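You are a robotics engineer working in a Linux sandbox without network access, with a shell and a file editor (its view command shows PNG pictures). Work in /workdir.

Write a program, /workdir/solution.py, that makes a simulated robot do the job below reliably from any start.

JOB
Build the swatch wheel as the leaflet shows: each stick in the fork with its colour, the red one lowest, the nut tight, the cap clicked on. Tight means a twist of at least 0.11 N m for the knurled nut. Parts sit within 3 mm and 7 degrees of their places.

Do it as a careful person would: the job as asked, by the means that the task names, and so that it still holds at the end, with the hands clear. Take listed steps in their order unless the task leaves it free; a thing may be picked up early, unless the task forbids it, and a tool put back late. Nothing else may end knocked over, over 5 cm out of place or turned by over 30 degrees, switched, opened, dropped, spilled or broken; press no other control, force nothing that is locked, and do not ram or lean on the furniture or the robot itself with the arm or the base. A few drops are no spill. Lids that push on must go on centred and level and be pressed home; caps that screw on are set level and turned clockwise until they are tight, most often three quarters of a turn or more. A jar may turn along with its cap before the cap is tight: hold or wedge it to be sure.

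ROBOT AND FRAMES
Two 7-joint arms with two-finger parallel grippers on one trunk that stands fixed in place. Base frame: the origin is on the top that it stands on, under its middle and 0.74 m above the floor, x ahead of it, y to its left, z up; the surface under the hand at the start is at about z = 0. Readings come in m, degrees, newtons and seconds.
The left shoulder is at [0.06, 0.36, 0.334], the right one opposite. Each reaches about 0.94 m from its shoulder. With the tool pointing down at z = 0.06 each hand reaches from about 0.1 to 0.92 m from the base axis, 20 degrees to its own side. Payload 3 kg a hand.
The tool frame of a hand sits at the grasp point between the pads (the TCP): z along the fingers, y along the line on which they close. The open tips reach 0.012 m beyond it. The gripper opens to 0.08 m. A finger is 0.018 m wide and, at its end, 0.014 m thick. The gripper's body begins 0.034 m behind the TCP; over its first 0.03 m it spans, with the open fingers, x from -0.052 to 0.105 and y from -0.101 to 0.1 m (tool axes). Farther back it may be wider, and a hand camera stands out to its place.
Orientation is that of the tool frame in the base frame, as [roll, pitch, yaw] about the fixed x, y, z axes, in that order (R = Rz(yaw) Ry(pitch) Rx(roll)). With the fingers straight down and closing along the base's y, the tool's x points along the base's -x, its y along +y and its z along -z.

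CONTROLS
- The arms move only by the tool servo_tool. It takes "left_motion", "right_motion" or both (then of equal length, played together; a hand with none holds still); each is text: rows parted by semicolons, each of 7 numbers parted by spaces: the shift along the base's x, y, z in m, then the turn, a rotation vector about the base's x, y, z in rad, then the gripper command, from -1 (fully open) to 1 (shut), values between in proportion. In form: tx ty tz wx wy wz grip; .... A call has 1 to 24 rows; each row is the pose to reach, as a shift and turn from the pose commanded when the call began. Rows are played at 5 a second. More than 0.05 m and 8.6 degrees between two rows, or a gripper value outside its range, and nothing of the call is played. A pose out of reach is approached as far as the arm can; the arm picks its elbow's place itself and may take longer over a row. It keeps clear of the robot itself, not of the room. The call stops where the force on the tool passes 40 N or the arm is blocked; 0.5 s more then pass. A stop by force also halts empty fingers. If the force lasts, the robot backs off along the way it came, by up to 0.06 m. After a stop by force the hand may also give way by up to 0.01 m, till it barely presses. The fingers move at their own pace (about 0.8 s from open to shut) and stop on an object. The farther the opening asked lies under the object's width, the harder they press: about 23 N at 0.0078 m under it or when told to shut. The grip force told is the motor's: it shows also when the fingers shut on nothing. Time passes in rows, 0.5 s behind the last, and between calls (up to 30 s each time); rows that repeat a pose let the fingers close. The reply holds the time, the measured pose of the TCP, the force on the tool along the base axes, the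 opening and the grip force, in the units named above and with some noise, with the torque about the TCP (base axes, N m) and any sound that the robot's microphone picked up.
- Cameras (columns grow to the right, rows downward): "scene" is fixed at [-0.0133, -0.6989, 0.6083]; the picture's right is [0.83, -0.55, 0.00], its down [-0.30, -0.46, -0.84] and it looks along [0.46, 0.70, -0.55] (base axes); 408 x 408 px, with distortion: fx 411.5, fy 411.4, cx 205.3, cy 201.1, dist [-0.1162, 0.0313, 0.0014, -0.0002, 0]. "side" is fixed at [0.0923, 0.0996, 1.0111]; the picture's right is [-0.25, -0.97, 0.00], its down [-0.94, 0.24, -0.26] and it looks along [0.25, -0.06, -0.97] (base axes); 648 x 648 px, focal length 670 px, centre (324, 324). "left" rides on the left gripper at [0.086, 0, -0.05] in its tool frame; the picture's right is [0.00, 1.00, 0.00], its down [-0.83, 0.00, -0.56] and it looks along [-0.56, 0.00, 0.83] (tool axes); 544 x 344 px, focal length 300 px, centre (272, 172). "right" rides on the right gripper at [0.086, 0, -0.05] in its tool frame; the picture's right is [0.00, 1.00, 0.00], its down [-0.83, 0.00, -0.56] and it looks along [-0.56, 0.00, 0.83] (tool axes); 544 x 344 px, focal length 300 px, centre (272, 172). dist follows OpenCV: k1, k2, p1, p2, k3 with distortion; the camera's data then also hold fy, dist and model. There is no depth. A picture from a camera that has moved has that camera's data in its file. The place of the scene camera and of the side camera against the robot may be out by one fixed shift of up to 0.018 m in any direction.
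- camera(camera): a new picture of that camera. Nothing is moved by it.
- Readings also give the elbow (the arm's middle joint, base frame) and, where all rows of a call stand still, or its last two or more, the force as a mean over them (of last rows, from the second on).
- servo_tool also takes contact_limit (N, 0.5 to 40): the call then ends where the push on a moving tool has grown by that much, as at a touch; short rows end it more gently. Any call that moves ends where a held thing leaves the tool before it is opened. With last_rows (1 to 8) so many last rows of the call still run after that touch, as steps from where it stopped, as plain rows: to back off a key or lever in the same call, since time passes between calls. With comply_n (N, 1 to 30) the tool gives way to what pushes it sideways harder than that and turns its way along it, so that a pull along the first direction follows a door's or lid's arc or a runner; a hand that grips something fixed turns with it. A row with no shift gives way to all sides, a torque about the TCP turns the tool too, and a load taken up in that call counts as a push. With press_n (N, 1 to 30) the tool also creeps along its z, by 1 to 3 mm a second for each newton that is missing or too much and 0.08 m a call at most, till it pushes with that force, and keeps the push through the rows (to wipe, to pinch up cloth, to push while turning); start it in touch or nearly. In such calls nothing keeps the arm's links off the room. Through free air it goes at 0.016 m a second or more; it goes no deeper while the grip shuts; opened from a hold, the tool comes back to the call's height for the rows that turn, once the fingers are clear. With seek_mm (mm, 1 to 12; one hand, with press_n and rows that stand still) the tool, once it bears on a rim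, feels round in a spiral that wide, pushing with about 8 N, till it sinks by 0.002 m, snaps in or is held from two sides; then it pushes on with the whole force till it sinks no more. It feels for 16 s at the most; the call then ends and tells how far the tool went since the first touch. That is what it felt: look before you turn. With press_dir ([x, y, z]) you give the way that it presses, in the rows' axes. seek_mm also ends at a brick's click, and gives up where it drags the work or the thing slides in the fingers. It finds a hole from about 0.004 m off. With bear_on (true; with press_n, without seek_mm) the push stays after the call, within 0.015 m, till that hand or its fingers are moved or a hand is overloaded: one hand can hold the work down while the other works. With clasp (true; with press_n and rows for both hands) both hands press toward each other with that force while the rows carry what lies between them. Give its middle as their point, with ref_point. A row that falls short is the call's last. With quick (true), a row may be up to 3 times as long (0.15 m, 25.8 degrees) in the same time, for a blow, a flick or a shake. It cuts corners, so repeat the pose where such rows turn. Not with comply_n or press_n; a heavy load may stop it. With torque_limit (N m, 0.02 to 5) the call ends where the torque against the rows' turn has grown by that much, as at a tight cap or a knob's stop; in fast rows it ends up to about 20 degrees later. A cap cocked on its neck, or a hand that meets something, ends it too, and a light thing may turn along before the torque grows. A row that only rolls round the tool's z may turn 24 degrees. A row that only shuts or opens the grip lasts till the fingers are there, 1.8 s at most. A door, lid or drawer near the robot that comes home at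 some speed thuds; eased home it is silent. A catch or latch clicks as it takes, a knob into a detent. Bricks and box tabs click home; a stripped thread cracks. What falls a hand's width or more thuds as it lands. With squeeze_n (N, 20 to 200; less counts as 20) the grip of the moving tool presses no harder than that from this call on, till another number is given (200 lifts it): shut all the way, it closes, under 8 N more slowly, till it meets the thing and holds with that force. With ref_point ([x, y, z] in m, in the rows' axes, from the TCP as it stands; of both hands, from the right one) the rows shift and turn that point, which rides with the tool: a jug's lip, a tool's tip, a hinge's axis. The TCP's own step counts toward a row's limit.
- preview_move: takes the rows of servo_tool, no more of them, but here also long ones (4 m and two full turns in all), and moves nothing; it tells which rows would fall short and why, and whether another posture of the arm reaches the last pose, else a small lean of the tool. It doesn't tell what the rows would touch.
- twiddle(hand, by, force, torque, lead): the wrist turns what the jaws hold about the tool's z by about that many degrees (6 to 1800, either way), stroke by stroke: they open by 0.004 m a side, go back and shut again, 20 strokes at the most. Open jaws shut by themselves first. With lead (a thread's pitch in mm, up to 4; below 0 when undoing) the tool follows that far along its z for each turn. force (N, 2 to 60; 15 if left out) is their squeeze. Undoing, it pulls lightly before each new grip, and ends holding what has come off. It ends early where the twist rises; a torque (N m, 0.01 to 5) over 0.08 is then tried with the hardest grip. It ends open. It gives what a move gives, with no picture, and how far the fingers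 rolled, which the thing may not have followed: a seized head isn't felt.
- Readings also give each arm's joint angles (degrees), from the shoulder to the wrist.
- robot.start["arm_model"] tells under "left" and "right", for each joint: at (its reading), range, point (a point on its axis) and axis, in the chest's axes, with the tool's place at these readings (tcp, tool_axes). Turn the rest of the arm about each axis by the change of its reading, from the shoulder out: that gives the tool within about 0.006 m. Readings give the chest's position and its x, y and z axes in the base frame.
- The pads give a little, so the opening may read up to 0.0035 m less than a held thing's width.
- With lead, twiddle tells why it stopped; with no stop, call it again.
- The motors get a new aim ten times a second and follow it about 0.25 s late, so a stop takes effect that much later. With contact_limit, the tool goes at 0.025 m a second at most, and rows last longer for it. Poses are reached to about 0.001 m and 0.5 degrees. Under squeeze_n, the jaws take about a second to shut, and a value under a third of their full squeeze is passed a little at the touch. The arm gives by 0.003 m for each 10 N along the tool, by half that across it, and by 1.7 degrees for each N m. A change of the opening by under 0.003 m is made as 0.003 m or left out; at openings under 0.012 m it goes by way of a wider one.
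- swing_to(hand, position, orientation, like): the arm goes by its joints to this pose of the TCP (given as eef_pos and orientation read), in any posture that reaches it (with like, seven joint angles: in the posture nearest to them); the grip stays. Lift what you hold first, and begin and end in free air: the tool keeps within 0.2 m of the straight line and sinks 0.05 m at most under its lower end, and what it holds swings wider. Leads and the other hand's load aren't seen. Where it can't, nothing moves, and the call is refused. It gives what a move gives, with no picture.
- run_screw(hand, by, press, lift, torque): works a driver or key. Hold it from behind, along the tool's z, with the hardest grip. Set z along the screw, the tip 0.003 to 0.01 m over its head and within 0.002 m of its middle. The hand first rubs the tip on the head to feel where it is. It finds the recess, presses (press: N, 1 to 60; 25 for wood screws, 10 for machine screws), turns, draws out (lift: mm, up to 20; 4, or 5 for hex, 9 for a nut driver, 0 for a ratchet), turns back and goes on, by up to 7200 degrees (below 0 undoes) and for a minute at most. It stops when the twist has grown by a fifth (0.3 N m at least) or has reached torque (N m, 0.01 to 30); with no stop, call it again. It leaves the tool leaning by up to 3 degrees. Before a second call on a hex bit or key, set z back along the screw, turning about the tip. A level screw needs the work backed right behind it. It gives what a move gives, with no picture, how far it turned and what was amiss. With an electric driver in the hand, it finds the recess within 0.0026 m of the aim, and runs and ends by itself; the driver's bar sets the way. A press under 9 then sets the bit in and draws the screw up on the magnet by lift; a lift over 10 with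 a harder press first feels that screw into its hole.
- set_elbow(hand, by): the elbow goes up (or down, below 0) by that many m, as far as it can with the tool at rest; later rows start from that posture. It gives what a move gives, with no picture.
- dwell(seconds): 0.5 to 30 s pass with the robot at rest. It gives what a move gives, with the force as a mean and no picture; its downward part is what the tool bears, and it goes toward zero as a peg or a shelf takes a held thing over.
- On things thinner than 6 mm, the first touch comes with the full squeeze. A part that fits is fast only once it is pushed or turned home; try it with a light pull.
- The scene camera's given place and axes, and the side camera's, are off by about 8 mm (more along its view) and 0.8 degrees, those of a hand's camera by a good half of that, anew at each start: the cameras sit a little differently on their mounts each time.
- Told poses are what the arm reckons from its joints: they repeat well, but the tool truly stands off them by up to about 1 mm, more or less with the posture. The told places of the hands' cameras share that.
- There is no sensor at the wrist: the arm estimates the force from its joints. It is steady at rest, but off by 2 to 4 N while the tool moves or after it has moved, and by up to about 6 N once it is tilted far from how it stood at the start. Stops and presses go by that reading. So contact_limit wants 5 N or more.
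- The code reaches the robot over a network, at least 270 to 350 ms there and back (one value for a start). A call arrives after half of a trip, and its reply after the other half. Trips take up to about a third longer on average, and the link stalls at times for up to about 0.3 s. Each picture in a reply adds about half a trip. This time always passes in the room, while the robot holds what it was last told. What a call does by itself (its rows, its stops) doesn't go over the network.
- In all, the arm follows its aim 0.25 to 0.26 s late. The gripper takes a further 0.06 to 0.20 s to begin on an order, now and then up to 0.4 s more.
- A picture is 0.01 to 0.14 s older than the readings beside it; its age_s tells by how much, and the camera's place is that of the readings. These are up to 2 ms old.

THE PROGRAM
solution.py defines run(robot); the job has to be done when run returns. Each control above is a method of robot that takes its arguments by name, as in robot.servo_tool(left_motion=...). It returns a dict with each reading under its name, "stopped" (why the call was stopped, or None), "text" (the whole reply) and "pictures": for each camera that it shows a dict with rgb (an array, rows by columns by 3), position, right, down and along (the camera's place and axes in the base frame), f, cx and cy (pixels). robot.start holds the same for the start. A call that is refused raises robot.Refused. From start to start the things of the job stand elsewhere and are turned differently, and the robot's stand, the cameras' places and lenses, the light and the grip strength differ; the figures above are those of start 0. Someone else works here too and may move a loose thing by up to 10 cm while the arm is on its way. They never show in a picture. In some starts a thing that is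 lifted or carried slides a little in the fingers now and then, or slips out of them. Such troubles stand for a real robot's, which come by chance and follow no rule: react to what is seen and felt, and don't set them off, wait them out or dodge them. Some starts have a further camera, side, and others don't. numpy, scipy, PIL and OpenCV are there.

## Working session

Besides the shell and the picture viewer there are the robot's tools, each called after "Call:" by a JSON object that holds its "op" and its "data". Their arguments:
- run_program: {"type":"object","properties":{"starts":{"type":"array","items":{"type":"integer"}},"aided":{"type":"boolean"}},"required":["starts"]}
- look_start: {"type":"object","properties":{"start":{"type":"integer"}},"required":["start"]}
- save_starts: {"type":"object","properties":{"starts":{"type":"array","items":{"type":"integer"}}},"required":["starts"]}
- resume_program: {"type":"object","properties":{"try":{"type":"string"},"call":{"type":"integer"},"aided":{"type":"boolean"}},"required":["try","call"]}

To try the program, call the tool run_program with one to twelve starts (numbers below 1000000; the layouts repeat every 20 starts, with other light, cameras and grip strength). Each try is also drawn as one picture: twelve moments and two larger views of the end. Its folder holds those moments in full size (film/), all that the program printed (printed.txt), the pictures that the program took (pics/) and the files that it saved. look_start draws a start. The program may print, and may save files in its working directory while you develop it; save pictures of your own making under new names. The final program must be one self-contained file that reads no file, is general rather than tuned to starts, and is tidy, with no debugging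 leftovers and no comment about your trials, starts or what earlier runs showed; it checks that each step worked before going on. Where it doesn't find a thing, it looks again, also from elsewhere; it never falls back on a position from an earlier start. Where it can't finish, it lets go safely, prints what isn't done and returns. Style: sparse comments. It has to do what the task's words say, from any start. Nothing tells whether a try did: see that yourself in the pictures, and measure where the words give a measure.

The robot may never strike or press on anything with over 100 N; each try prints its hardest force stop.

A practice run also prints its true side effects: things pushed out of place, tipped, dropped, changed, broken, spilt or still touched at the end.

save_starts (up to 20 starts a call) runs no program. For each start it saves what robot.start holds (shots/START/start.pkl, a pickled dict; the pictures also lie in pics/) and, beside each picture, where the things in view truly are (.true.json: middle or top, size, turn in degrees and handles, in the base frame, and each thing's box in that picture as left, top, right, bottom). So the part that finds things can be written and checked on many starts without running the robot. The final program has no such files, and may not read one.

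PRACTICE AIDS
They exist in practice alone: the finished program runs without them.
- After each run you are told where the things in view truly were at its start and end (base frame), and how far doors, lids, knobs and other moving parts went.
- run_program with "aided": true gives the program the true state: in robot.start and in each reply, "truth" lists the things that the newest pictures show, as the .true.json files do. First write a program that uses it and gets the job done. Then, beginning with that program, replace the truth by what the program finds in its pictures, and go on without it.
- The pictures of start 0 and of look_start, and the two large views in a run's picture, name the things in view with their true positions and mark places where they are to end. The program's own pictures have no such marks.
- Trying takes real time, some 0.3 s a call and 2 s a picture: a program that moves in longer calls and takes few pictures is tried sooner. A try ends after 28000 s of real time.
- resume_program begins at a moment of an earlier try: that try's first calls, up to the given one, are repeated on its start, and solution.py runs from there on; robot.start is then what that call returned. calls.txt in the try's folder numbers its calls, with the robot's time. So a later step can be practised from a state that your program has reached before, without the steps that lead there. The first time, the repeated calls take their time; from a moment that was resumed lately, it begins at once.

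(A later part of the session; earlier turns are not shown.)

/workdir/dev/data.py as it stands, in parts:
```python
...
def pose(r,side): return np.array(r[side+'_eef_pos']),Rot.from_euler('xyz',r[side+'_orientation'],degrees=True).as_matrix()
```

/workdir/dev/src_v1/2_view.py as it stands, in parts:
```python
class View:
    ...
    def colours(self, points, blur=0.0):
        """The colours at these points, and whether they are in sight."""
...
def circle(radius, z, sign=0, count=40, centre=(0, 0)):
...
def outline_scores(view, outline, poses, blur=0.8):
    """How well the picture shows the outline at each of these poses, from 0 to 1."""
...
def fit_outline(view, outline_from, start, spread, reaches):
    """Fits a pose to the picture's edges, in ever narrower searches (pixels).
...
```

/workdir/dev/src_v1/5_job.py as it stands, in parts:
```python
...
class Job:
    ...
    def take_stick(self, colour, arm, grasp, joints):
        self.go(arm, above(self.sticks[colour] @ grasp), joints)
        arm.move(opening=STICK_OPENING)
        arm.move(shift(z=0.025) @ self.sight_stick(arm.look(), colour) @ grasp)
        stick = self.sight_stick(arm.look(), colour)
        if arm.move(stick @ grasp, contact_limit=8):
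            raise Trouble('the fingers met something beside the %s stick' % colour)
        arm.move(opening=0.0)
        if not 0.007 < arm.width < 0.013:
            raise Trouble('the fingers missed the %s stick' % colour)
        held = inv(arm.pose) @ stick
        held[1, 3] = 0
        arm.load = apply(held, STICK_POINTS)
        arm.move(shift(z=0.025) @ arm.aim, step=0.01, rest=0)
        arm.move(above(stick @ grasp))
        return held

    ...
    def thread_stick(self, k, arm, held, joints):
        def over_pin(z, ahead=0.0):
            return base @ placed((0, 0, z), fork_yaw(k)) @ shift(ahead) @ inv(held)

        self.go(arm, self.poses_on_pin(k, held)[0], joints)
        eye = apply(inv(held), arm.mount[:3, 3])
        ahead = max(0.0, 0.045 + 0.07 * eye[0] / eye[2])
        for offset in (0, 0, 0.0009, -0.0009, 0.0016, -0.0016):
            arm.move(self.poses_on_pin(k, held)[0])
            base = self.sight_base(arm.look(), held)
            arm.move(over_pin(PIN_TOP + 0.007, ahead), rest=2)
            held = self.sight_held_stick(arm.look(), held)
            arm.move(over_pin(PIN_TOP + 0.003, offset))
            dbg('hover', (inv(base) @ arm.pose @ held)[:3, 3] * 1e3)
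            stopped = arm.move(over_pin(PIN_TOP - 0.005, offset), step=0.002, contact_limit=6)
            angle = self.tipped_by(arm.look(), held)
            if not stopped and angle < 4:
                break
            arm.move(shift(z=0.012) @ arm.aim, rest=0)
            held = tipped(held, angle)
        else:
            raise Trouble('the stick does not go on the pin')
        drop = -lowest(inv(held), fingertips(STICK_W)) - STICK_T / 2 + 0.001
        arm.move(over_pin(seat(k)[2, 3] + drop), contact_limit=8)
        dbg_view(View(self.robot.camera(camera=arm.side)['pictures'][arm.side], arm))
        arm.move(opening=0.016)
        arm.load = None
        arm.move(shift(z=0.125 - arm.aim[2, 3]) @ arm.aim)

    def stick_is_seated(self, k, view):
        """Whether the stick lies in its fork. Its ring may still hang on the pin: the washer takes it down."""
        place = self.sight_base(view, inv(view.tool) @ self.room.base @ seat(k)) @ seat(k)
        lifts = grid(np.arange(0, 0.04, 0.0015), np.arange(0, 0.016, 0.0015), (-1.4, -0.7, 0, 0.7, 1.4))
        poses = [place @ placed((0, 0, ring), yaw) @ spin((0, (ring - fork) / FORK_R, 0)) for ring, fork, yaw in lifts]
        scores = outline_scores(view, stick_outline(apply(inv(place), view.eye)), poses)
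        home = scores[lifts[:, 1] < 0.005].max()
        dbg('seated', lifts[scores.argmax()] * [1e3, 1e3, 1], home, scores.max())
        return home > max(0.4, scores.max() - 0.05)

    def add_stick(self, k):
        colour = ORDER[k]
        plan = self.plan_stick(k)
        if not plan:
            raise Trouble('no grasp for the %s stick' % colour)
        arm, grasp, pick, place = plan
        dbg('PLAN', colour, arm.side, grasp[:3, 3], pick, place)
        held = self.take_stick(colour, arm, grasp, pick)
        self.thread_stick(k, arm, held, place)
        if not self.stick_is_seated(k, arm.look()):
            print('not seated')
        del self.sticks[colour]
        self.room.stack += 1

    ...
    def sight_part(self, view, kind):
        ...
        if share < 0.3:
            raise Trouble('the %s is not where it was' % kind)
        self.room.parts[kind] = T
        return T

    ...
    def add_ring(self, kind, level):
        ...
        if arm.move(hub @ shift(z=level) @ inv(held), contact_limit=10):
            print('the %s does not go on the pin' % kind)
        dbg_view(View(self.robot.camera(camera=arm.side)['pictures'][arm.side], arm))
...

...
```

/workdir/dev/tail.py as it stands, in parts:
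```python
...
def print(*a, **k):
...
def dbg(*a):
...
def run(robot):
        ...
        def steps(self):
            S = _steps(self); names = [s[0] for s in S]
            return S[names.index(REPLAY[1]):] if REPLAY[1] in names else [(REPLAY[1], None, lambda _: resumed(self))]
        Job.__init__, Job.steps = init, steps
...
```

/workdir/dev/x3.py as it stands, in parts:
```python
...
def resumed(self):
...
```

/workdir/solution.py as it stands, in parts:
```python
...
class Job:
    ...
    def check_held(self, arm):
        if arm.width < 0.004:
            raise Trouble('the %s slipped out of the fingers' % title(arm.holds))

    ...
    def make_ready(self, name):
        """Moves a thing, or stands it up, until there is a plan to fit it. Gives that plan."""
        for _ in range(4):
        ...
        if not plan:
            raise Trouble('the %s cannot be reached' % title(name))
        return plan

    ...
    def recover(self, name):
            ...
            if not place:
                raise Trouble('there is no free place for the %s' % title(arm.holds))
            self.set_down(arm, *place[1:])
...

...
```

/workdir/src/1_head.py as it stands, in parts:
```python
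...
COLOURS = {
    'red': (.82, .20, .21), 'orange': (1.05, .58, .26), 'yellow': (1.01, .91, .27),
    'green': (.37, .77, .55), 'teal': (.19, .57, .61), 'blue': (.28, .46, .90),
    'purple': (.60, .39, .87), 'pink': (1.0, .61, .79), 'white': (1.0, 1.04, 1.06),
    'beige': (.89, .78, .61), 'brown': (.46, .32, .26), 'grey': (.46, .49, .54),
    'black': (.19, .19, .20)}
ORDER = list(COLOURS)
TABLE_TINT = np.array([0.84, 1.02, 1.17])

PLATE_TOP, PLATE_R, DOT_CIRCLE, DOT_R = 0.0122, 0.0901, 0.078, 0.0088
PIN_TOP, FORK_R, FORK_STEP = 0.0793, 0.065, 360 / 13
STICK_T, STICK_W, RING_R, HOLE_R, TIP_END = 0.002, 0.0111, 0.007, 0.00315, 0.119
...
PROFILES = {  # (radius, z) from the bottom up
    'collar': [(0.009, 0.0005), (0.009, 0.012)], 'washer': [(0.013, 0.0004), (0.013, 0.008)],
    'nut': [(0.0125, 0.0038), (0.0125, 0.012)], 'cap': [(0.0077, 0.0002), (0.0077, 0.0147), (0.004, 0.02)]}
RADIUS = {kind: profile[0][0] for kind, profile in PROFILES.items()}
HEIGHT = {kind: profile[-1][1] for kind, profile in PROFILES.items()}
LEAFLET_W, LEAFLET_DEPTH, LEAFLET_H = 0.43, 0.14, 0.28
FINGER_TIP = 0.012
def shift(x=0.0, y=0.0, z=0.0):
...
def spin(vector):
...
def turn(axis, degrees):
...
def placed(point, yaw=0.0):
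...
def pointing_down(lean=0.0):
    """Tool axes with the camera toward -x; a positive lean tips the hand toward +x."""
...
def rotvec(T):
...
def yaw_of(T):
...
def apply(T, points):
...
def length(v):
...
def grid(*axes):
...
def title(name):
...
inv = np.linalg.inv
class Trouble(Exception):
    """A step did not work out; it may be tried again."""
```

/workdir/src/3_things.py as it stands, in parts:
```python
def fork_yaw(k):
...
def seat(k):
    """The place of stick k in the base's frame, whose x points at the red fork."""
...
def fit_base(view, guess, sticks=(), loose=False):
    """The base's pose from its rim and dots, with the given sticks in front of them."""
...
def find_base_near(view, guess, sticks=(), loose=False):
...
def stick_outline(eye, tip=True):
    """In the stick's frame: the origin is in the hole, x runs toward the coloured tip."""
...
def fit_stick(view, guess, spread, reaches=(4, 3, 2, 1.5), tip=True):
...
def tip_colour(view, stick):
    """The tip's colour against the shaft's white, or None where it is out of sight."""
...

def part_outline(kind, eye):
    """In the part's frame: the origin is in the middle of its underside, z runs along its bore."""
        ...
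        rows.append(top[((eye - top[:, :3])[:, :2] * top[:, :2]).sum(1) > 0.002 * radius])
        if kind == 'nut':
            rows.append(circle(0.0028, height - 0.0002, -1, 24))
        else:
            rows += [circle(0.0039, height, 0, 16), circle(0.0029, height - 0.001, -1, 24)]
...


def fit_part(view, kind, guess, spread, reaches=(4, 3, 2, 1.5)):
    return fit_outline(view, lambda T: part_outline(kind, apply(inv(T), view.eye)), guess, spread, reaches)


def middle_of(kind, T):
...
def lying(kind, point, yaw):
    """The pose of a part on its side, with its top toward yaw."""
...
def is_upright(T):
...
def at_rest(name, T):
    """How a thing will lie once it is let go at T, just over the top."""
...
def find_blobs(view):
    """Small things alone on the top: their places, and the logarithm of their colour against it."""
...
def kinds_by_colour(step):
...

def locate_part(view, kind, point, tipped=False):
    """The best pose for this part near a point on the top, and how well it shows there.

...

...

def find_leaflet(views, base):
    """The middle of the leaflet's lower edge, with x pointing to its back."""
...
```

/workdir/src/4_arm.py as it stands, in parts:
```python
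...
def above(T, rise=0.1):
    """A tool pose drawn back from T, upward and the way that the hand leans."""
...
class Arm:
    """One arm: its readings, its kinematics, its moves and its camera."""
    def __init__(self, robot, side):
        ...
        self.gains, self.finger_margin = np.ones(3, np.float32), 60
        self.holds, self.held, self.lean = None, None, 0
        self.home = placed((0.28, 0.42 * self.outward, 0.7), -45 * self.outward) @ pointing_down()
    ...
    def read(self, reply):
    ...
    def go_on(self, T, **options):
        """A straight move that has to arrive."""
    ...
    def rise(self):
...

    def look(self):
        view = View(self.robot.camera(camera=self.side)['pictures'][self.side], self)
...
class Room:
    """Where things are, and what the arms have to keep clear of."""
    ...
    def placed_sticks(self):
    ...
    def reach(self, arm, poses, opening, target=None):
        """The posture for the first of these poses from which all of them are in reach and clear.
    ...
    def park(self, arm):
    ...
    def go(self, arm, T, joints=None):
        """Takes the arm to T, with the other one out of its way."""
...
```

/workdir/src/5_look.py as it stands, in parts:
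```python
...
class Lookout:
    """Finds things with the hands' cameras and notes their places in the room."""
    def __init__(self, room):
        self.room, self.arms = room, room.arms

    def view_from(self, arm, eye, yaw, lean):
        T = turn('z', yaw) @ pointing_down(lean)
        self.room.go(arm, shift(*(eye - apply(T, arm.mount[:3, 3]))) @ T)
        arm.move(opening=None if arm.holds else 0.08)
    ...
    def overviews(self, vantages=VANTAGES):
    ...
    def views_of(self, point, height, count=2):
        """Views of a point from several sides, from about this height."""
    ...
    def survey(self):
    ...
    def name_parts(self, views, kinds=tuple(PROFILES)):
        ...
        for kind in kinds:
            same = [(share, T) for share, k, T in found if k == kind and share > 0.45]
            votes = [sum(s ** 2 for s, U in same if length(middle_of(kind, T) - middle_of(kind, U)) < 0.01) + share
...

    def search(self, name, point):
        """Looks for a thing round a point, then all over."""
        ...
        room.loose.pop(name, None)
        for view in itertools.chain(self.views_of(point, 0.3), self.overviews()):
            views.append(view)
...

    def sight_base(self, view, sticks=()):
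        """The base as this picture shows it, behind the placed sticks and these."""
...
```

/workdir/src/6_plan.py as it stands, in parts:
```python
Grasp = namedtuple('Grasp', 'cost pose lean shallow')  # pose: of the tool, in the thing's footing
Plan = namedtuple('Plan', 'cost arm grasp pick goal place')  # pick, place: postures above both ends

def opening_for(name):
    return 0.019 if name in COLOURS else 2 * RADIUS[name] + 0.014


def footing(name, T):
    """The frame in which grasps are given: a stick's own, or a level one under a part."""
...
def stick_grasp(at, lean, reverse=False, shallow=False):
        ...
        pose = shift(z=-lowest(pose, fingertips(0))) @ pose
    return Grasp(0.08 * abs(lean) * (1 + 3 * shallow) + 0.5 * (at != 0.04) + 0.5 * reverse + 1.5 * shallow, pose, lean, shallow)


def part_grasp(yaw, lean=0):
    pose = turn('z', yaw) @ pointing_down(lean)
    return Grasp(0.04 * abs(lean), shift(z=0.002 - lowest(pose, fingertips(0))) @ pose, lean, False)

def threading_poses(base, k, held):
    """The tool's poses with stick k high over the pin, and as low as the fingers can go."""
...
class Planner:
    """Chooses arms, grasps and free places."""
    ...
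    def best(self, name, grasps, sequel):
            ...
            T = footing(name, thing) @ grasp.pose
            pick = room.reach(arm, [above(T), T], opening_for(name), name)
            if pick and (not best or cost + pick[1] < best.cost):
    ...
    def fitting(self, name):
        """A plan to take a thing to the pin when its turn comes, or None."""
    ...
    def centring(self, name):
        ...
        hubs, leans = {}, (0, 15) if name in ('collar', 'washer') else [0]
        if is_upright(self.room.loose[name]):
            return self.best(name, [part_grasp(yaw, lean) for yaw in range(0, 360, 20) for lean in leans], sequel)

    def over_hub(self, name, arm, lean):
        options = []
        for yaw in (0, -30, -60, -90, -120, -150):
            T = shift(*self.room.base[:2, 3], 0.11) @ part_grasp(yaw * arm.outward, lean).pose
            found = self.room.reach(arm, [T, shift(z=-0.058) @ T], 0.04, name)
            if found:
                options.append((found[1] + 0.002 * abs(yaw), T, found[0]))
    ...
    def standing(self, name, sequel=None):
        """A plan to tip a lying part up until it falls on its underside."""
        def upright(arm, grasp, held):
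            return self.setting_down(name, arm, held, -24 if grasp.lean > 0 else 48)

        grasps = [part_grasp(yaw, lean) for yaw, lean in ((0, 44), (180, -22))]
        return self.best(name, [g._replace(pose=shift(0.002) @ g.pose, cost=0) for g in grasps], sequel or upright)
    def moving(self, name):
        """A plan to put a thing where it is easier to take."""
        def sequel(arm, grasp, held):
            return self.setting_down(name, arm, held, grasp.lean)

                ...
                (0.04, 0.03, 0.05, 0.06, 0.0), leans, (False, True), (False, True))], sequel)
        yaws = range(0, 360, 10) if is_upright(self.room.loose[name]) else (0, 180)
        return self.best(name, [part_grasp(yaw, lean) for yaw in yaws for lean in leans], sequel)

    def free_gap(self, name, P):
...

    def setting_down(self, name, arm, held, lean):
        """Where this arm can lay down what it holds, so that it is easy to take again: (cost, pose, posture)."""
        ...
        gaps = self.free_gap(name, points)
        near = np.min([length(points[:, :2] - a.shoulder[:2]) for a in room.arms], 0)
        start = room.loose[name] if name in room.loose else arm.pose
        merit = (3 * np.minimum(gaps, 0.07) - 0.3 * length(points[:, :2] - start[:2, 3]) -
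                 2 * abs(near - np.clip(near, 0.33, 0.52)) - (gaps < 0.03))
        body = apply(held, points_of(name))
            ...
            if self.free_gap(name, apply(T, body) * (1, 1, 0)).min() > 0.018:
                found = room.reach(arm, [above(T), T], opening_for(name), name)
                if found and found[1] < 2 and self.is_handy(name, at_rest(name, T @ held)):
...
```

```bash
cd /workdir; cp -r src dev/src_v2; python3 - <<'EOF'
def sub(path, a, b, n=1):
    s=open(path).read(); assert s.count(a)>=1, (path,a); open(path,'w').write(s.replace(a,b) if n==0 else s.replace(a,b,n))
H,T,A,K,P,J=['src/%s.py'%n for n in ('1_head','3_things','4_arm','5_look','6_plan','7_job')]
sub(H,"LEAFLET_W, LEAFLET_DEPTH","HOME_LEVEL = {'collar': 0.012, 'washer': 0.0495, 'nut': 0.059, 'cap': 0.0723}\nTHREAD_START, PITCH, TIGHT = 0.0639, 0.0008, 0.17\nLEAFLET_W, LEAFLET_DEPTH")

s=open(T).read()
a=s.index('def locate_part'); b=s.index('def find_leaflet')
s=s[:a]+'''def stances_of(kind, point):
    """How a part may rest at this point of the top."""
    return [shift(point[0], point[1])] + [lying(kind, point, yaw) for yaw in range(0, 360, 10) if kind == 'cap']


def locate_part(view, kind, stances):
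    """Fits a part near the best of these poses on the top: (quality, pose), the best first."""
    pixel = length(view.eye - stances[0][:3, 3]) / view.focal[0]
    offsets = grid(*[np.arange(-5, 6) * 0.0012] * 2, [0])
    trials, fits = [], []
    for stance in stances:
        poses = np.repeat(stance[None], len(offsets), 0)
        poses[:, :3, 3] += offsets
        outline = part_outline(kind, apply(inv(stance), view.eye))
        scores = outline_scores(view, outline, poses, max(0.8, 0.0005 / pixel))
        trials.append((scores.max(), poses[scores.argmax()]))
    for _, guess in sorted(trials, key=lambda t: -t[0]):
        if len(fits) < 3 and all(guess[:3, 2] @ T[:3, 2] < 0.8 for _, T in fits):
            spread = (0.002, 0.002, 0.0003, 0.1, 0.1, 0.1) if is_upright(guess) else (0.0003, 0.002, 0.002, 8, 0.2, 0.1)
            T, share = fit_part(view, kind, guess, spread, np.maximum(np.array([15, 10, 7, 0]) * 1e-4 / pixel, 1.5))
            fits.append(((share + outline_scores(view, part_outline(kind, apply(inv(T), view.eye)), [T])[0]) / 2, T))
    return sorted(fits, key=lambda f: -f[0])


def find_parts(view, is_free):
    """Small parts in the picture, where is_free(point) holds: (quality, pose, kind)."""
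    found = []
    for point, step in find_blobs(view):
        fits = [locate_part(view, kind, stances_of(kind, point))[0] + (kind,)
                for kind in kinds_by_colour(step) if is_free(point)]
        found += sorted(fits, key=lambda f: f[0])[-1:]
    return found


def part_on_pin(view, kind, base):
    """How high a part sits on the pin, and the share of its outline that was met."""
    poses = [base @ shift(z=z) for z in np.arange(HOME_LEVEL[kind] - 0.002, PIN_TOP + 0.002, 0.0005)]
    scores = [outline_scores(view, part_outline(kind, apply(inv(T), view.eye), False), [T])[0] for T in poses]
    T, share = fit_part(view, kind, poses[np.argmax(scores)], (0.0003, 0.0003, 0.002, 0.1, 0.1, 0.1), bore=False)
    return (inv(base) @ T)[2, 3], share


'''+s[b:]
s=s.replace("def part_outline(kind, eye):","def part_outline(kind, eye, bore=True):")
s=s.replace("""        if kind == 'nut':
            rows.append(circle(0.0028, height - 0.0002, -1, 24))
        else:""","""        if bore and kind == 'nut':
            rows.append(circle(0.0028, height - 0.0002, -1, 24))
        elif bore:""")
s=s.replace("""def fit_part(view, kind, guess, spread, reaches=(4, 3, 2, 1.5)):
    return fit_outline(view, lambda T: part_outline(kind, apply(inv(T), view.eye)), guess""","""def fit_part(view, kind, guess, spread, reaches=(4, 3, 2, 1.5), bore=True):
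    return fit_outline(view, lambda T: part_outline(kind, apply(inv(T), view.eye), bore), guess""")
open(T,'w').write(s)

sub(K,"same = [(share, T) for share, k, T in found if k == kind and share > 0.45]","same = [(share, T) for share, T, k in found if k == kind and share > 0.45]")
s=open(K).read()
a=s.index('    def sight_base')
s=s[:a]+'''    def examine(self, kind):
        """Settles how a part rests, from close views of several sides."""
        point = middle_of(kind, self.room.loose[kind])
        views = list(self.views_of(point, 0.14, 3))
        guesses = [T for view in views for _, T in locate_part(view, kind, stances_of(kind, point))]
        fits = [[locate_part(view, kind, [T])[0] for view in views] for T in guesses]
        best = max(fits, key=lambda each: sum(quality for quality, _ in each), default=[(0, None)])
        quality, T = max(best, key=lambda f: f[0])
        dbg('examine', kind, [(round(np.mean([q for q, _ in f]), 2), f[0][1][:3, 2].round(1)) for f in fits])
        if quality < 0.5:
            raise Trouble('the %s is not where it was' % kind)
        self.room.loose[kind] = T

    def sight_base(self, view, sticks=()):
        """The base as this picture shows it, behind the placed sticks and these."""
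        sticks = self.room.placed_sticks() + list(sticks)
        base, share = fit_base(view, self.room.base, sticks)
        if share < 0.75:
            base, share = max((base, share), find_base_near(view, self.room.base, sticks), key=lambda f: f[1])
        dbg('base', base[:3, 3] * 1e3, np.degrees(rotvec(inv(self.room.base) @ base)), share)
        if share < 0.55:
            raise Trouble('the base is not where it was')
        self.room.base = placed((*base[:2, 3], 0), yaw_of(base))
        return base

    def sight(self, view, name):
        """Checks that a loose thing is where it was, and refines its pose."""
        guess = self.room.loose[name]
        if name in COLOURS:
            T, share = fit_stick(view, guess, (0.003, 0.003, 0.0005, 0.2, 0.2, 2), (8, 5, 3, 2, 1.5))
            dbg('stick', name, (inv(guess) @ T)[:3, 3] * 1e3, share, tip_colour(view, T))
        else:
            share, T = locate_part(view, name, [guess])[0]
            dbg('part', name, T[:3, 3] * 1e3, (T - guess)[:3, 3] * 1e3, share)
        if share < (0.7 if name in COLOURS else 0.45):
            raise Trouble('the %s is not where it was' % title(name))
        self.room.loose[name] = T

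    def sight_held(self, view):
        """Updates the pose of what the hand holds, as it may have slid or tipped in the fingers."""
        arm = view.arm
        name, guess = arm.holds, view.tool @ arm.held
        eye = apply(inv(guess), view.eye)
        if name in COLOURS:
            outline, pads = stick_outline(eye, tip=False), apply(arm.held, (inv(arm.held)[0, 3], 0, 0))
            slides = grid(np.arange(-20, 21) * 0.001, (-0.002, 0, 0.002), np.arange(-24, 25, 1.5))
        else:
            outline, pads = part_outline(name, eye), middle_of(name, arm.held)
            slides = grid(np.arange(-14, 15) * 0.0006, np.arange(-3, 8) * 0.001, np.arange(-24, 25, 6))
        outline = outline[view.colours(apply(guess, outline[:, :3]))[1] & (outline[:, 0] < 0.025)]
        poses = [view.tool @ shift(*(pads + (x, 0, z))) @ turn('y', a) @ shift(*-pads) @ arm.held for x, z, a in slides]
        scores = outline_scores(view, outline, poses) - 0.05 * length(slides / (0.02, 0.008, 24))
        best = poses[scores.argmax()]
        if name in COLOURS:
            T, share = fit_stick(view, best, (0.003, 0.001, 0.002, 1.0, 3, 1.0), (5, 3, 2, 1.5), tip=False)
        else:
            T, share = fit_part(view, name, best, (0.002, 0.0005, 0.002, 0.3, 5, 0.01), (3, 2, 1.5, 1.5))
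            dbg('held free', name, (inv(guess) @ T)[:3, 3] * 1e3, np.degrees(rotvec(inv(guess) @ T)), share)
            if length(middle_of(name, T) - middle_of(name, guess)) < 0.002 and T[:3, 2] @ guess[:3, 2] > 0.997:
                T, share = fit_part(view, name, guess, (0.0003, 0.0005, 0.0002, 0.1, 0.2, 0.01), (5, 3, 2, 1.5))
        dbg('held', name, slides[scores.argmax()] * (1e3, 1e3, 1), (inv(guess) @ T)[:3, 3] * 1e3, np.degrees(rotvec(inv(guess) @ T)), share)
        if share < 0.4:
            raise Trouble('the %s is not in the fingers as it was' % title(name))
        arm.held = inv(view.tool) @ T
'''
open(K,'w').write(s)

sub(P,"'cost pose lean shallow')","'cost pose lean width shallow')")
sub(P,'''def opening_for(name):
    return 0.019 if name in COLOURS else 2 * RADIUS[name] + 0.014


''','''def opening_for(width):
    return width + (0.008 if width < 0.015 else 0.014)


''')
sub(P,"    return Grasp(0.08 * abs(lean) * (1 + 3 * shallow) + 0.5 * (at != 0.04) + 0.5 * reverse + 1.5 * shallow, pose, lean, shallow)",
"    cost = 0.08 * abs(lean) * (1 + 3 * shallow) + 0.5 * (at != 0.04) + 0.5 * reverse + 1.5 * shallow\n    return Grasp(cost, pose, lean, STICK_W if at else 2 * RING_R, shallow)")
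sub(P,"def part_grasp(yaw, lean=0):","def part_grasp(width, yaw, lean=0):")
sub(P,"@ pose, lean, False)","@ pose, lean, width, False)")
sub(P,"pick = room.reach(arm, [above(T), T], opening_for(name), name)","pick = room.reach(arm, [above(T), T], opening_for(grasp.width), name)")
sub(P,"            return self.best(name, [part_grasp(yaw, lean) for yaw in range(0, 360, 20) for lean in leans], sequel)",
"            return self.best(name, [part_grasp(2 * RADIUS[name], *g) for g in itertools.product(range(0, 360, 20), leans)], sequel)")
sub(P,'''        for yaw in (0, -30, -60, -90, -120, -150):
            T = shift(*self.room.base[:2, 3], 0.11) @ part_grasp(yaw * arm.outward, lean).pose
            found = self.room.reach(arm, [T, shift(z=-0.058) @ T], 0.04, name)
''','''        for yaw in (0, -30, -60, -90, -120, -150, 30, 60):
            T = shift(*self.room.base[:2, 3], 0.11) @ part_grasp(0, yaw * arm.outward, lean).pose
            rolls = np.linspace(0, STROKE, 4) if name == 'nut' else [0]
            found = self.room.reach(arm, [T] + [shift(z=-0.058) @ T @ turn('z', roll) for roll in rolls], 0.04, name)
''')
sub(H,"THREAD_START, PITCH, TIGHT = 0.0639, 0.0008, 0.17","THREAD_START, PITCH, STROKE = 0.0639, 0.0008, 140\nTIGHT = 0.17  # N m: what the job asks, and a margin for the arm's own error")
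sub(P,"return self.setting_down(name, arm, held, -24 if grasp.lean > 0 else 48)","return self.setting_down(name, arm, held, grasp._replace(lean=-24 if grasp.lean > 0 else 48))")
sub(P,"grasps = [part_grasp(yaw, lean) for yaw, lean in ((0, 44), (180, -22))]","grasps = [part_grasp(2 * RADIUS[name], yaw, lean) for yaw, lean in ((0, 44), (180, -22))]")
sub(P,"return self.setting_down(name, arm, held, grasp.lean)","return self.setting_down(name, arm, held, grasp)")
sub(P,'''        yaws = range(0, 360, 10) if is_upright(self.room.loose[name]) else (0, 180)
        return self.best(name, [part_grasp(yaw, lean) for yaw in yaws for lean in leans], sequel)
''','''        if is_upright(self.room.loose[name]):
            ways = [(2 * RADIUS[name], yaw) for yaw in range(0, 360, 10)]
        else:
            ways = [(HEIGHT[name] if yaw % 180 else 2 * RADIUS[name], yaw) for yaw in range(0, 360, 90)]
        return self.best(name, [part_grasp(*way, lean) for way in ways for lean in leans], sequel)
''')
sub(P,"def setting_down(self, name, arm, held, lean):","def setting_down(self, name, arm, held, grasp):")
sub(P,"""        near = np.min([length(points[:, :2] - a.shoulder[:2]) for a in room.arms], 0)
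""","""        near = length(points[:, :2] - arm.shoulder[:2])
""")
sub(P,"2 * abs(near - np.clip(near, 0.33, 0.52))","abs(near - np.clip(near, 0.33, 0.55))")
sub(P,"T = turn('z', yaw) @ pointing_down(lean)\n            middle","T = turn('z', yaw) @ pointing_down(grasp.lean)\n            middle")
sub(P,"found = room.reach(arm, [above(T), T], opening_for(name), name)","found = room.reach(arm, [above(T), T], opening_for(grasp.width), name)")

sub(A,"self.holds, self.held, self.lean = None, None, 0","self.holds, self.held, self.grasp = None, None, None")
sub(A,'''    def look(self):''','''    def twiddle(self, degrees):
        """Screws on what is between the fingers. Tells whether the twist rose to TIGHT."""
        reply = self.read(self.robot.twiddle(hand=self.side, by=float(degrees), force=12, torque=TIGHT, lead=PITCH * 1e3))
        dbg('twiddle', degrees, reply.get('fingers rolled'), reply.get('strokes'))
        self.aim, self.opening = self.pose.copy(), self.width
        return 'torque asked' in (reply['stopped'] or '')

    def look(self):''')
EOF
cat > src/7_job.py <<'EOF'
class Job:
    def __init__(self, robot):
        self.robot = robot
        self.room = Room([Arm(robot, 'left'), Arm(robot, 'right')])
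        self.lookout, self.planner = Lookout(self.room), Planner(self.room)
        self.subject, self.done = None, []

    # Taking and letting go

    def take(self, name, plan):
        def at_thing():
            return footing(name, room.loose[name]) @ grasp.pose

        room, arm, grasp = self.room, plan.arm, plan.grasp
        dbg('PLAN', name, arm.side, round(plan.cost, 2), 'lean', grasp.lean, grasp.pose[:3, 3] * 1e3, plan.pick, plan.place)
        self.subject = name, arm.side, grasp.lean
        room.go(arm, above(at_thing()), plan.pick)
        arm.move(opening=opening_for(grasp.width), rest=2)
        self.lookout.sight(arm.look(), name)
        arm.go_on(above(at_thing(), 0.025))
        self.lookout.sight(arm.look(), name)
        arm.go_on(at_thing(), contact_limit=8)
        if grasp.shallow:
            arm.move(arm.aim @ shift(z=0.0025), contact_limit=8)
        arm.move(opening=0.0)
        if not -0.0045 < arm.width - grasp.width < 0.003:
            raise Trouble('the fingers missed the %s' % title(name))
        thing = room.loose.pop(name)
        arm.holds, arm.held, arm.grasp = name, inv(arm.pose) @ thing, grasp
        arm.held[1, 3] -= apply(arm.held, (grasp.pose[0, 3], 0, 0) if name in COLOURS else (0, 0, HEIGHT[name] / 2))[1]
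        arm.move(shift(z=0.02) @ arm.aim, step=0.01, rest=0)
        arm.move(above(arm.aim, 0.08))
        self.check_held(arm)

    def check_held(self, arm):
        if arm.width < 0.004:
            raise Trouble('the %s slipped out of the fingers' % title(arm.holds))

    def carry(self, arm, T, joints):
        self.room.go(arm, T, joints)
        arm.move()
        self.check_held(arm)

    def release(self, arm, gap=0.008):
        arm.move(opening=arm.width + gap)
        arm.holds = None

    def set_down(self, arm, T, joints):
        name = arm.holds
        self.carry(arm, above(T), joints)
        arm.go_on(above(T, 0.01))
        arm.move(T, contact_limit=8)
        self.check_held(arm)
        self.room.loose[name] = at_rest(name, arm.pose @ arm.held)
        self.release(arm, 0.014)
        arm.move(above(arm.aim))

    def make_ready(self, name):
        """Moves a thing, or stands it up, until there is a plan to fit it. Gives that plan."""
        room = self.room
        if name not in room.loose:
            self.lookout.search(name)
        for _ in range(5):
            if name == 'cap' and room.loose[name] is not self.lookout.examined:
                self.lookout.examine(name)
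            plan = self.planner.fitting(name)
            if plan and plan.cost < 5:
                return plan
            lies = name in PROFILES and not is_upright(room.loose[name])
            move = lies and self.planner.standing(name) or self.planner.moving(name)
            if not move or (plan and plan.cost < move.cost + 3):
                break
            self.take(name, move)
            self.set_down(move.arm, move.goal, move.place)
        if not plan:
            raise Trouble('the %s cannot be reached' % title(name))
        return plan

    def leave_pin(self, arm, gap=0.008):
        """Lets go, rises, and gives a view of the wheel."""
        self.release(arm, gap)
        arm.move(shift(z=0.125 - arm.aim[2, 3]) @ arm.aim)
        return arm.look()

    # Sticks

    def thread_stick(self, k, arm):
        def over_pin(z, ahead):
            return base @ placed((0, 0, z), fork_yaw(k)) @ shift(ahead) @ inv(arm.held)

        eye = apply(inv(arm.held), arm.mount[:3, 3])
        ahead = max(0.0, 0.045 + 0.07 * eye[0] / eye[2])
        for attempt, offset in enumerate((0, 0, 0.0009, -0.0009, 0.0016, -0.0016)):
            if attempt:
                arm.go_on(threading_poses(self.room.base, k, arm.held)[0])
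            view = arm.look()
            self.lookout.sight_held(view)
            base = self.lookout.sight_base(view, [arm.pose @ arm.held])
            arm.go_on(over_pin(PIN_TOP + 0.007, ahead), rest=2)
            self.lookout.sight_held(arm.look())
            arm.go_on(over_pin(PIN_TOP + 0.003, offset))
            dbg('hover', (inv(base) @ arm.pose @ arm.held)[:3, 3] * 1e3)
            stopped = arm.move(over_pin(PIN_TOP - 0.005, offset), step=0.002, contact_limit=6)
            self.check_held(arm)
            if self.ring_is_on(arm) and not stopped:
                break
            arm.move(shift(z=0.012) @ arm.aim, rest=0)
        else:
            raise Trouble('the stick does not go on the pin')
        arm.move(threading_poses(base, k, arm.held)[1], contact_limit=8)

    def ring_is_on(self, arm):
        """Whether the ring has come down with the hand, rather than being held up by the pin."""
        view, pivot = arm.look(), inv(arm.held)[0, 3]
        stick, changes = view.tool @ arm.held, grid(np.arange(-2, 16, 0.5), np.arange(-15, 16) * 0.001)
        poses = [stick @ shift(pivot) @ turn('y', angle) @ shift(slide - pivot) for angle, slide in changes]
        outline = stick_outline(apply(inv(stick), view.eye), tip=False)
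        scores = outline_scores(view, outline[outline[:, 0] < 0.02], poses)
        same = (changes[:, 0] < 4) & (abs(changes[:, 1]) < 0.0015)
        dbg('tipped', changes[scores.argmax()] * (1, 1e3), scores[same].max(), scores[~same].max())
        return scores[same].max() > scores.max() - 0.05

    def stick_is_seated(self, k, view):
        """Whether the stick lies in its fork. Its ring may still hang on the pin: the washer takes it down."""
        place = self.lookout.sight_base(view, [self.room.base @ seat(k)]) @ seat(k)
        lifts = grid(np.arange(0, 0.04, 0.0015), np.arange(0, 0.016, 0.0015), (-1.4, -0.7, 0, 0.7, 1.4))
        poses = [place @ placed((0, 0, ring), yaw) @ spin((0, (ring - fork) / FORK_R, 0)) for ring, fork, yaw in lifts]
        scores = outline_scores(view, stick_outline(apply(inv(place), view.eye)), poses)
        home = scores[lifts[:, 1] < 0.005].max()
        dbg('seated', lifts[scores.argmax()] * [1e3, 1e3, 1], home, scores.max())
        return home > max(0.4, scores.max() - 0.05)

    def add_stick(self, colour):
        k, plan = ORDER.index(colour), self.make_ready(colour)
        self.take(colour, plan)
        self.carry(plan.arm, threading_poses(self.room.base, k, plan.arm.held)[0], plan.place)
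        self.thread_stick(k, plan.arm)
        if not self.stick_is_seated(k, self.leave_pin(plan.arm, 0.006)):
            print('not seated', colour)
        self.room.stack += 1

    # Round parts

    def put_on_pin(self, kind, level):
        """Takes a part down the pin, to that level or until it bears on something. Gives the arm."""
        def at(z):
            return hub @ shift(z=z) @ inv(arm.held)

        def is_on():
            self.check_held(arm)
            return (inv(hub) @ arm.pose @ arm.held)[2, 3] < PIN_TOP - 0.004

        plan = self.make_ready(kind)
        arm = plan.arm
        self.take(kind, plan)
        arm.held = shift(*arm.held[:3, 3]) @ inv(pointing_down(plan.grasp.lean))
        self.carry(arm, plan.goal, plan.place)
        for attempt in range(4):
            view = arm.look()
            base = self.lookout.sight_base(view)
            self.lookout.sight_held(view)
            hub = base @ turn('z', yaw_of(plan.goal) + 180 - yaw_of(base))
            arm.go_on(at(PIN_TOP + 0.005), rest=2)
            self.lookout.sight_held(arm.look())
            arm.go_on(at(PIN_TOP + 0.002))
            arm.move(at(PIN_TOP - 0.005), step=0.002, contact_limit=6)
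            if attempt and not is_on():
                arm.move(press_n=5, press_dir=[0, 0, -1], seek_mm=1 + attempt, rest=4)
            dbg('entry', (inv(hub) @ arm.pose @ arm.held)[:3, 3] * 1e3)
            if is_on():
                break
            arm.go_on(at(0.11))
        else:
            raise Trouble('the %s does not go on the pin' % kind)
        for _ in range(3):
            before = arm.aim[2, 3]
            if not arm.move(at(level), step=0.004, contact_limit=8) or before - arm.aim[2, 3] < 0.001:
                break
        dbg('down', (inv(hub) @ arm.pose @ arm.held)[:3, 3] * 1e3)
        return arm

    def height_on_pin(self, kind, view):
        height, share = part_on_pin(view, kind, self.lookout.sight_base(view))
        dbg('on pin', kind, height * 1e3, share)
        if share < 0.4:
            raise Trouble('the %s is not on the pin' % kind)
        return height

    def add_ring(self, kind):
        arm = self.put_on_pin(kind, max(0.034, HOME_LEVEL[kind] + 0.001))
        if self.height_on_pin(kind, self.leave_pin(arm)) > HOME_LEVEL[kind] + 0.003:
            print('not home', kind)

    def add_nut(self, kind):
        arm = self.put_on_pin(kind, THREAD_START - 0.001)
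        grip = placed((0, 0, 0.014), yaw_of(arm.aim) + 180) @ pointing_down()
        arm.holds, height, stops = None, THREAD_START, 0
        for _ in range(40):
            to_go = (height - HOME_LEVEL[kind]) / PITCH * 360
            stops = stops + 1 if arm.twiddle(np.clip(to_go - 60, 50, STROKE)) else 0
            arm.go_on(shift(*self.room.base[:2, 3], height) @ grip, rest=2)
            height = self.height_on_pin(kind, arm.look())
            arm.go_on(shift(*self.room.base[:2, 3], height) @ grip)
            if stops >= 2 and height < HOME_LEVEL[kind] + 0.0007:
                break
        else:
            raise Trouble('the nut does not get tight')
        self.leave_pin(arm, 0)

    def add_cap(self, kind):
        arm = self.put_on_pin(kind, HOME_LEVEL[kind])
        clicked = 'snap' in str(arm.reply.get('heard'))
        for force in (16, 23, 30):
            if not clicked:
                arm.move(press_n=force, press_dir=[0, 0, -1], rest=10)
                clicked = 'snap' in str(arm.reply.get('heard'))
                dbg('press', force, clicked)
        arm.move(shift(z=0.0003) @ arm.aim)
        height = self.height_on_pin(kind, self.leave_pin(arm))
        if not clicked:
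            print('no click', height)

    # The whole job

    def empty_hand(self):
        """Lays down what the hand still holds. Gives the place where it was last."""
        arm = self.room.last
        point = arm.pose[:3, 3] * (1, 1, 0)
        if arm.holds and arm.width > 0.004:
            arm.rise()
            place = self.planner.setting_down(arm.holds, arm, arm.held, arm.grasp)
            if not place:
                raise Trouble('there is no free place for the %s' % title(arm.holds))
            self.set_down(arm, *place[1:])
        elif arm.opening == 0:
            self.release(arm, 0.01)
        arm.holds = None
        return point

    def attempt(self, label, name, step, tries):
        for attempt in range(tries):
            try:
                if attempt:
                    self.planner.failures[self.subject] += 1
                    point = self.empty_hand()
                    if name:
                        self.lookout.search(name, self.room.loose[name][:3, 3] if name in self.room.loose else point)
                step(name)
                return True
            except (Trouble, self.robot.Refused) as trouble:
                print('Setback:', trouble)
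        return False

    def steps(self):
        adders = [self.add_ring] + [self.add_stick] * len(ORDER) + [self.add_ring, self.add_nut, self.add_cap]
        return ([('survey', None, lambda _: self.lookout.survey(), 3)] +
                [('ready ' + name, name, self.make_ready, 3) for name in PARTS] +
                [(name, name, add, 6) for name, add in zip(PARTS, adders)])

    def build(self):
        for step in self.steps():
            if not self.attempt(*step) and not step[0].startswith('ready'):
                print('Not done from', step[0])
                break
        self.attempt('end', None, lambda _: [self.empty_hand()] + [self.room.park(arm) for arm in self.room.arms], 3)


def run(robot):
    Job(robot).build()
EOF
python3 - <<'EOF'
def sub(path, a, b, n=1):
    s=open(path).read(); assert s.count(a)>=1, (path,a); open(path,'w').write(s.replace(a,b) if n==0 else s.replace(a,b,n))
H,T,A,K,P,J=['/workdir/src/%s.py'%n for n in ('1_head','3_things','4_arm','5_look','6_plan','7_job')]
sub(H,"ORDER = list(COLOURS)\n","ORDER = list(COLOURS)\nPARTS = ['collar'] + ORDER + ['washer', 'nut', 'cap']\n")
sub(K,"self.room, self.arms = room, room.arms","self.room, self.arms, self.examined = room, room.arms, None")
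sub(K,"""            raise Trouble('the %s is not where it was' % kind)
        self.room.loose[kind] = T
""","""            raise Trouble('the %s is not where it was' % kind)
        self.room.loose[kind] = self.examined = T
""")
sub(K,"def search(self, name, point):","def search(self, name, point=None):")
sub(K,"itertools.chain(self.views_of(point, 0.3), self.overviews())","itertools.chain([] if point is None else self.views_of(point, 0.3), self.overviews())")
sub('/workdir/dev/tail.py',"lambda _: resumed(self))]","lambda _: resumed(self), 1)]")
EOF
dev/build.sh; cd dev; python3 t4.py 0 2 5 15 17 18
```

```text
1696 solution.py
0 | washer l50(2.4)>[45 33] l0(0.0) | nut r15(0.8)>[ 39 -42] r0(1.0) | cap l-22(0.3)>[ 24 -15] l0(0.1) 21s
2 | green r-24(3.1)>[33 12] l0s(1.6) | beige  r20@43(3.1) | grey l-24(3.1)>[28  5] l0s(2.0) | black  r20@43(5.4) | washer l0(0.0)>[21 -3] l0(0.1) | cap r30(1.5)>[28 16] r-22(0.6)>[27 15] r0(1.3) 130s
5 | orange  r36@45(3.9) | teal  r36@53(4.6) | purple  r36@45(3.4) | pink  r36@45(3.9) | beige  r36@53(4.4) | black  r30@52(6.9) 11s
15 | black  r10@31(4.8) | washer l-15(0.7)>[57 24] l0(0.2) | nut l-15(0.8)>[ 18 -15] l0(0.2) | cap r50(2.9)>[21 -2] l-22(0.0)>[21 -3] l0(0.2) 19s
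17 | washer r-24(2.0)>[21 15] r0(0.1) | nut r40(2.4)>[21 -6] l0(0.0) | cap l0(0.1)>[ 24 -16] r-22(0.3)>[ 24 -15] l0(0.0) 16s
18 | washer l30(1.3)>[39 33] l15(0.9) | cap r0(0.1)>[21 -2] l-22(1.3)>[21 -3] l0(0.2) 14s
```

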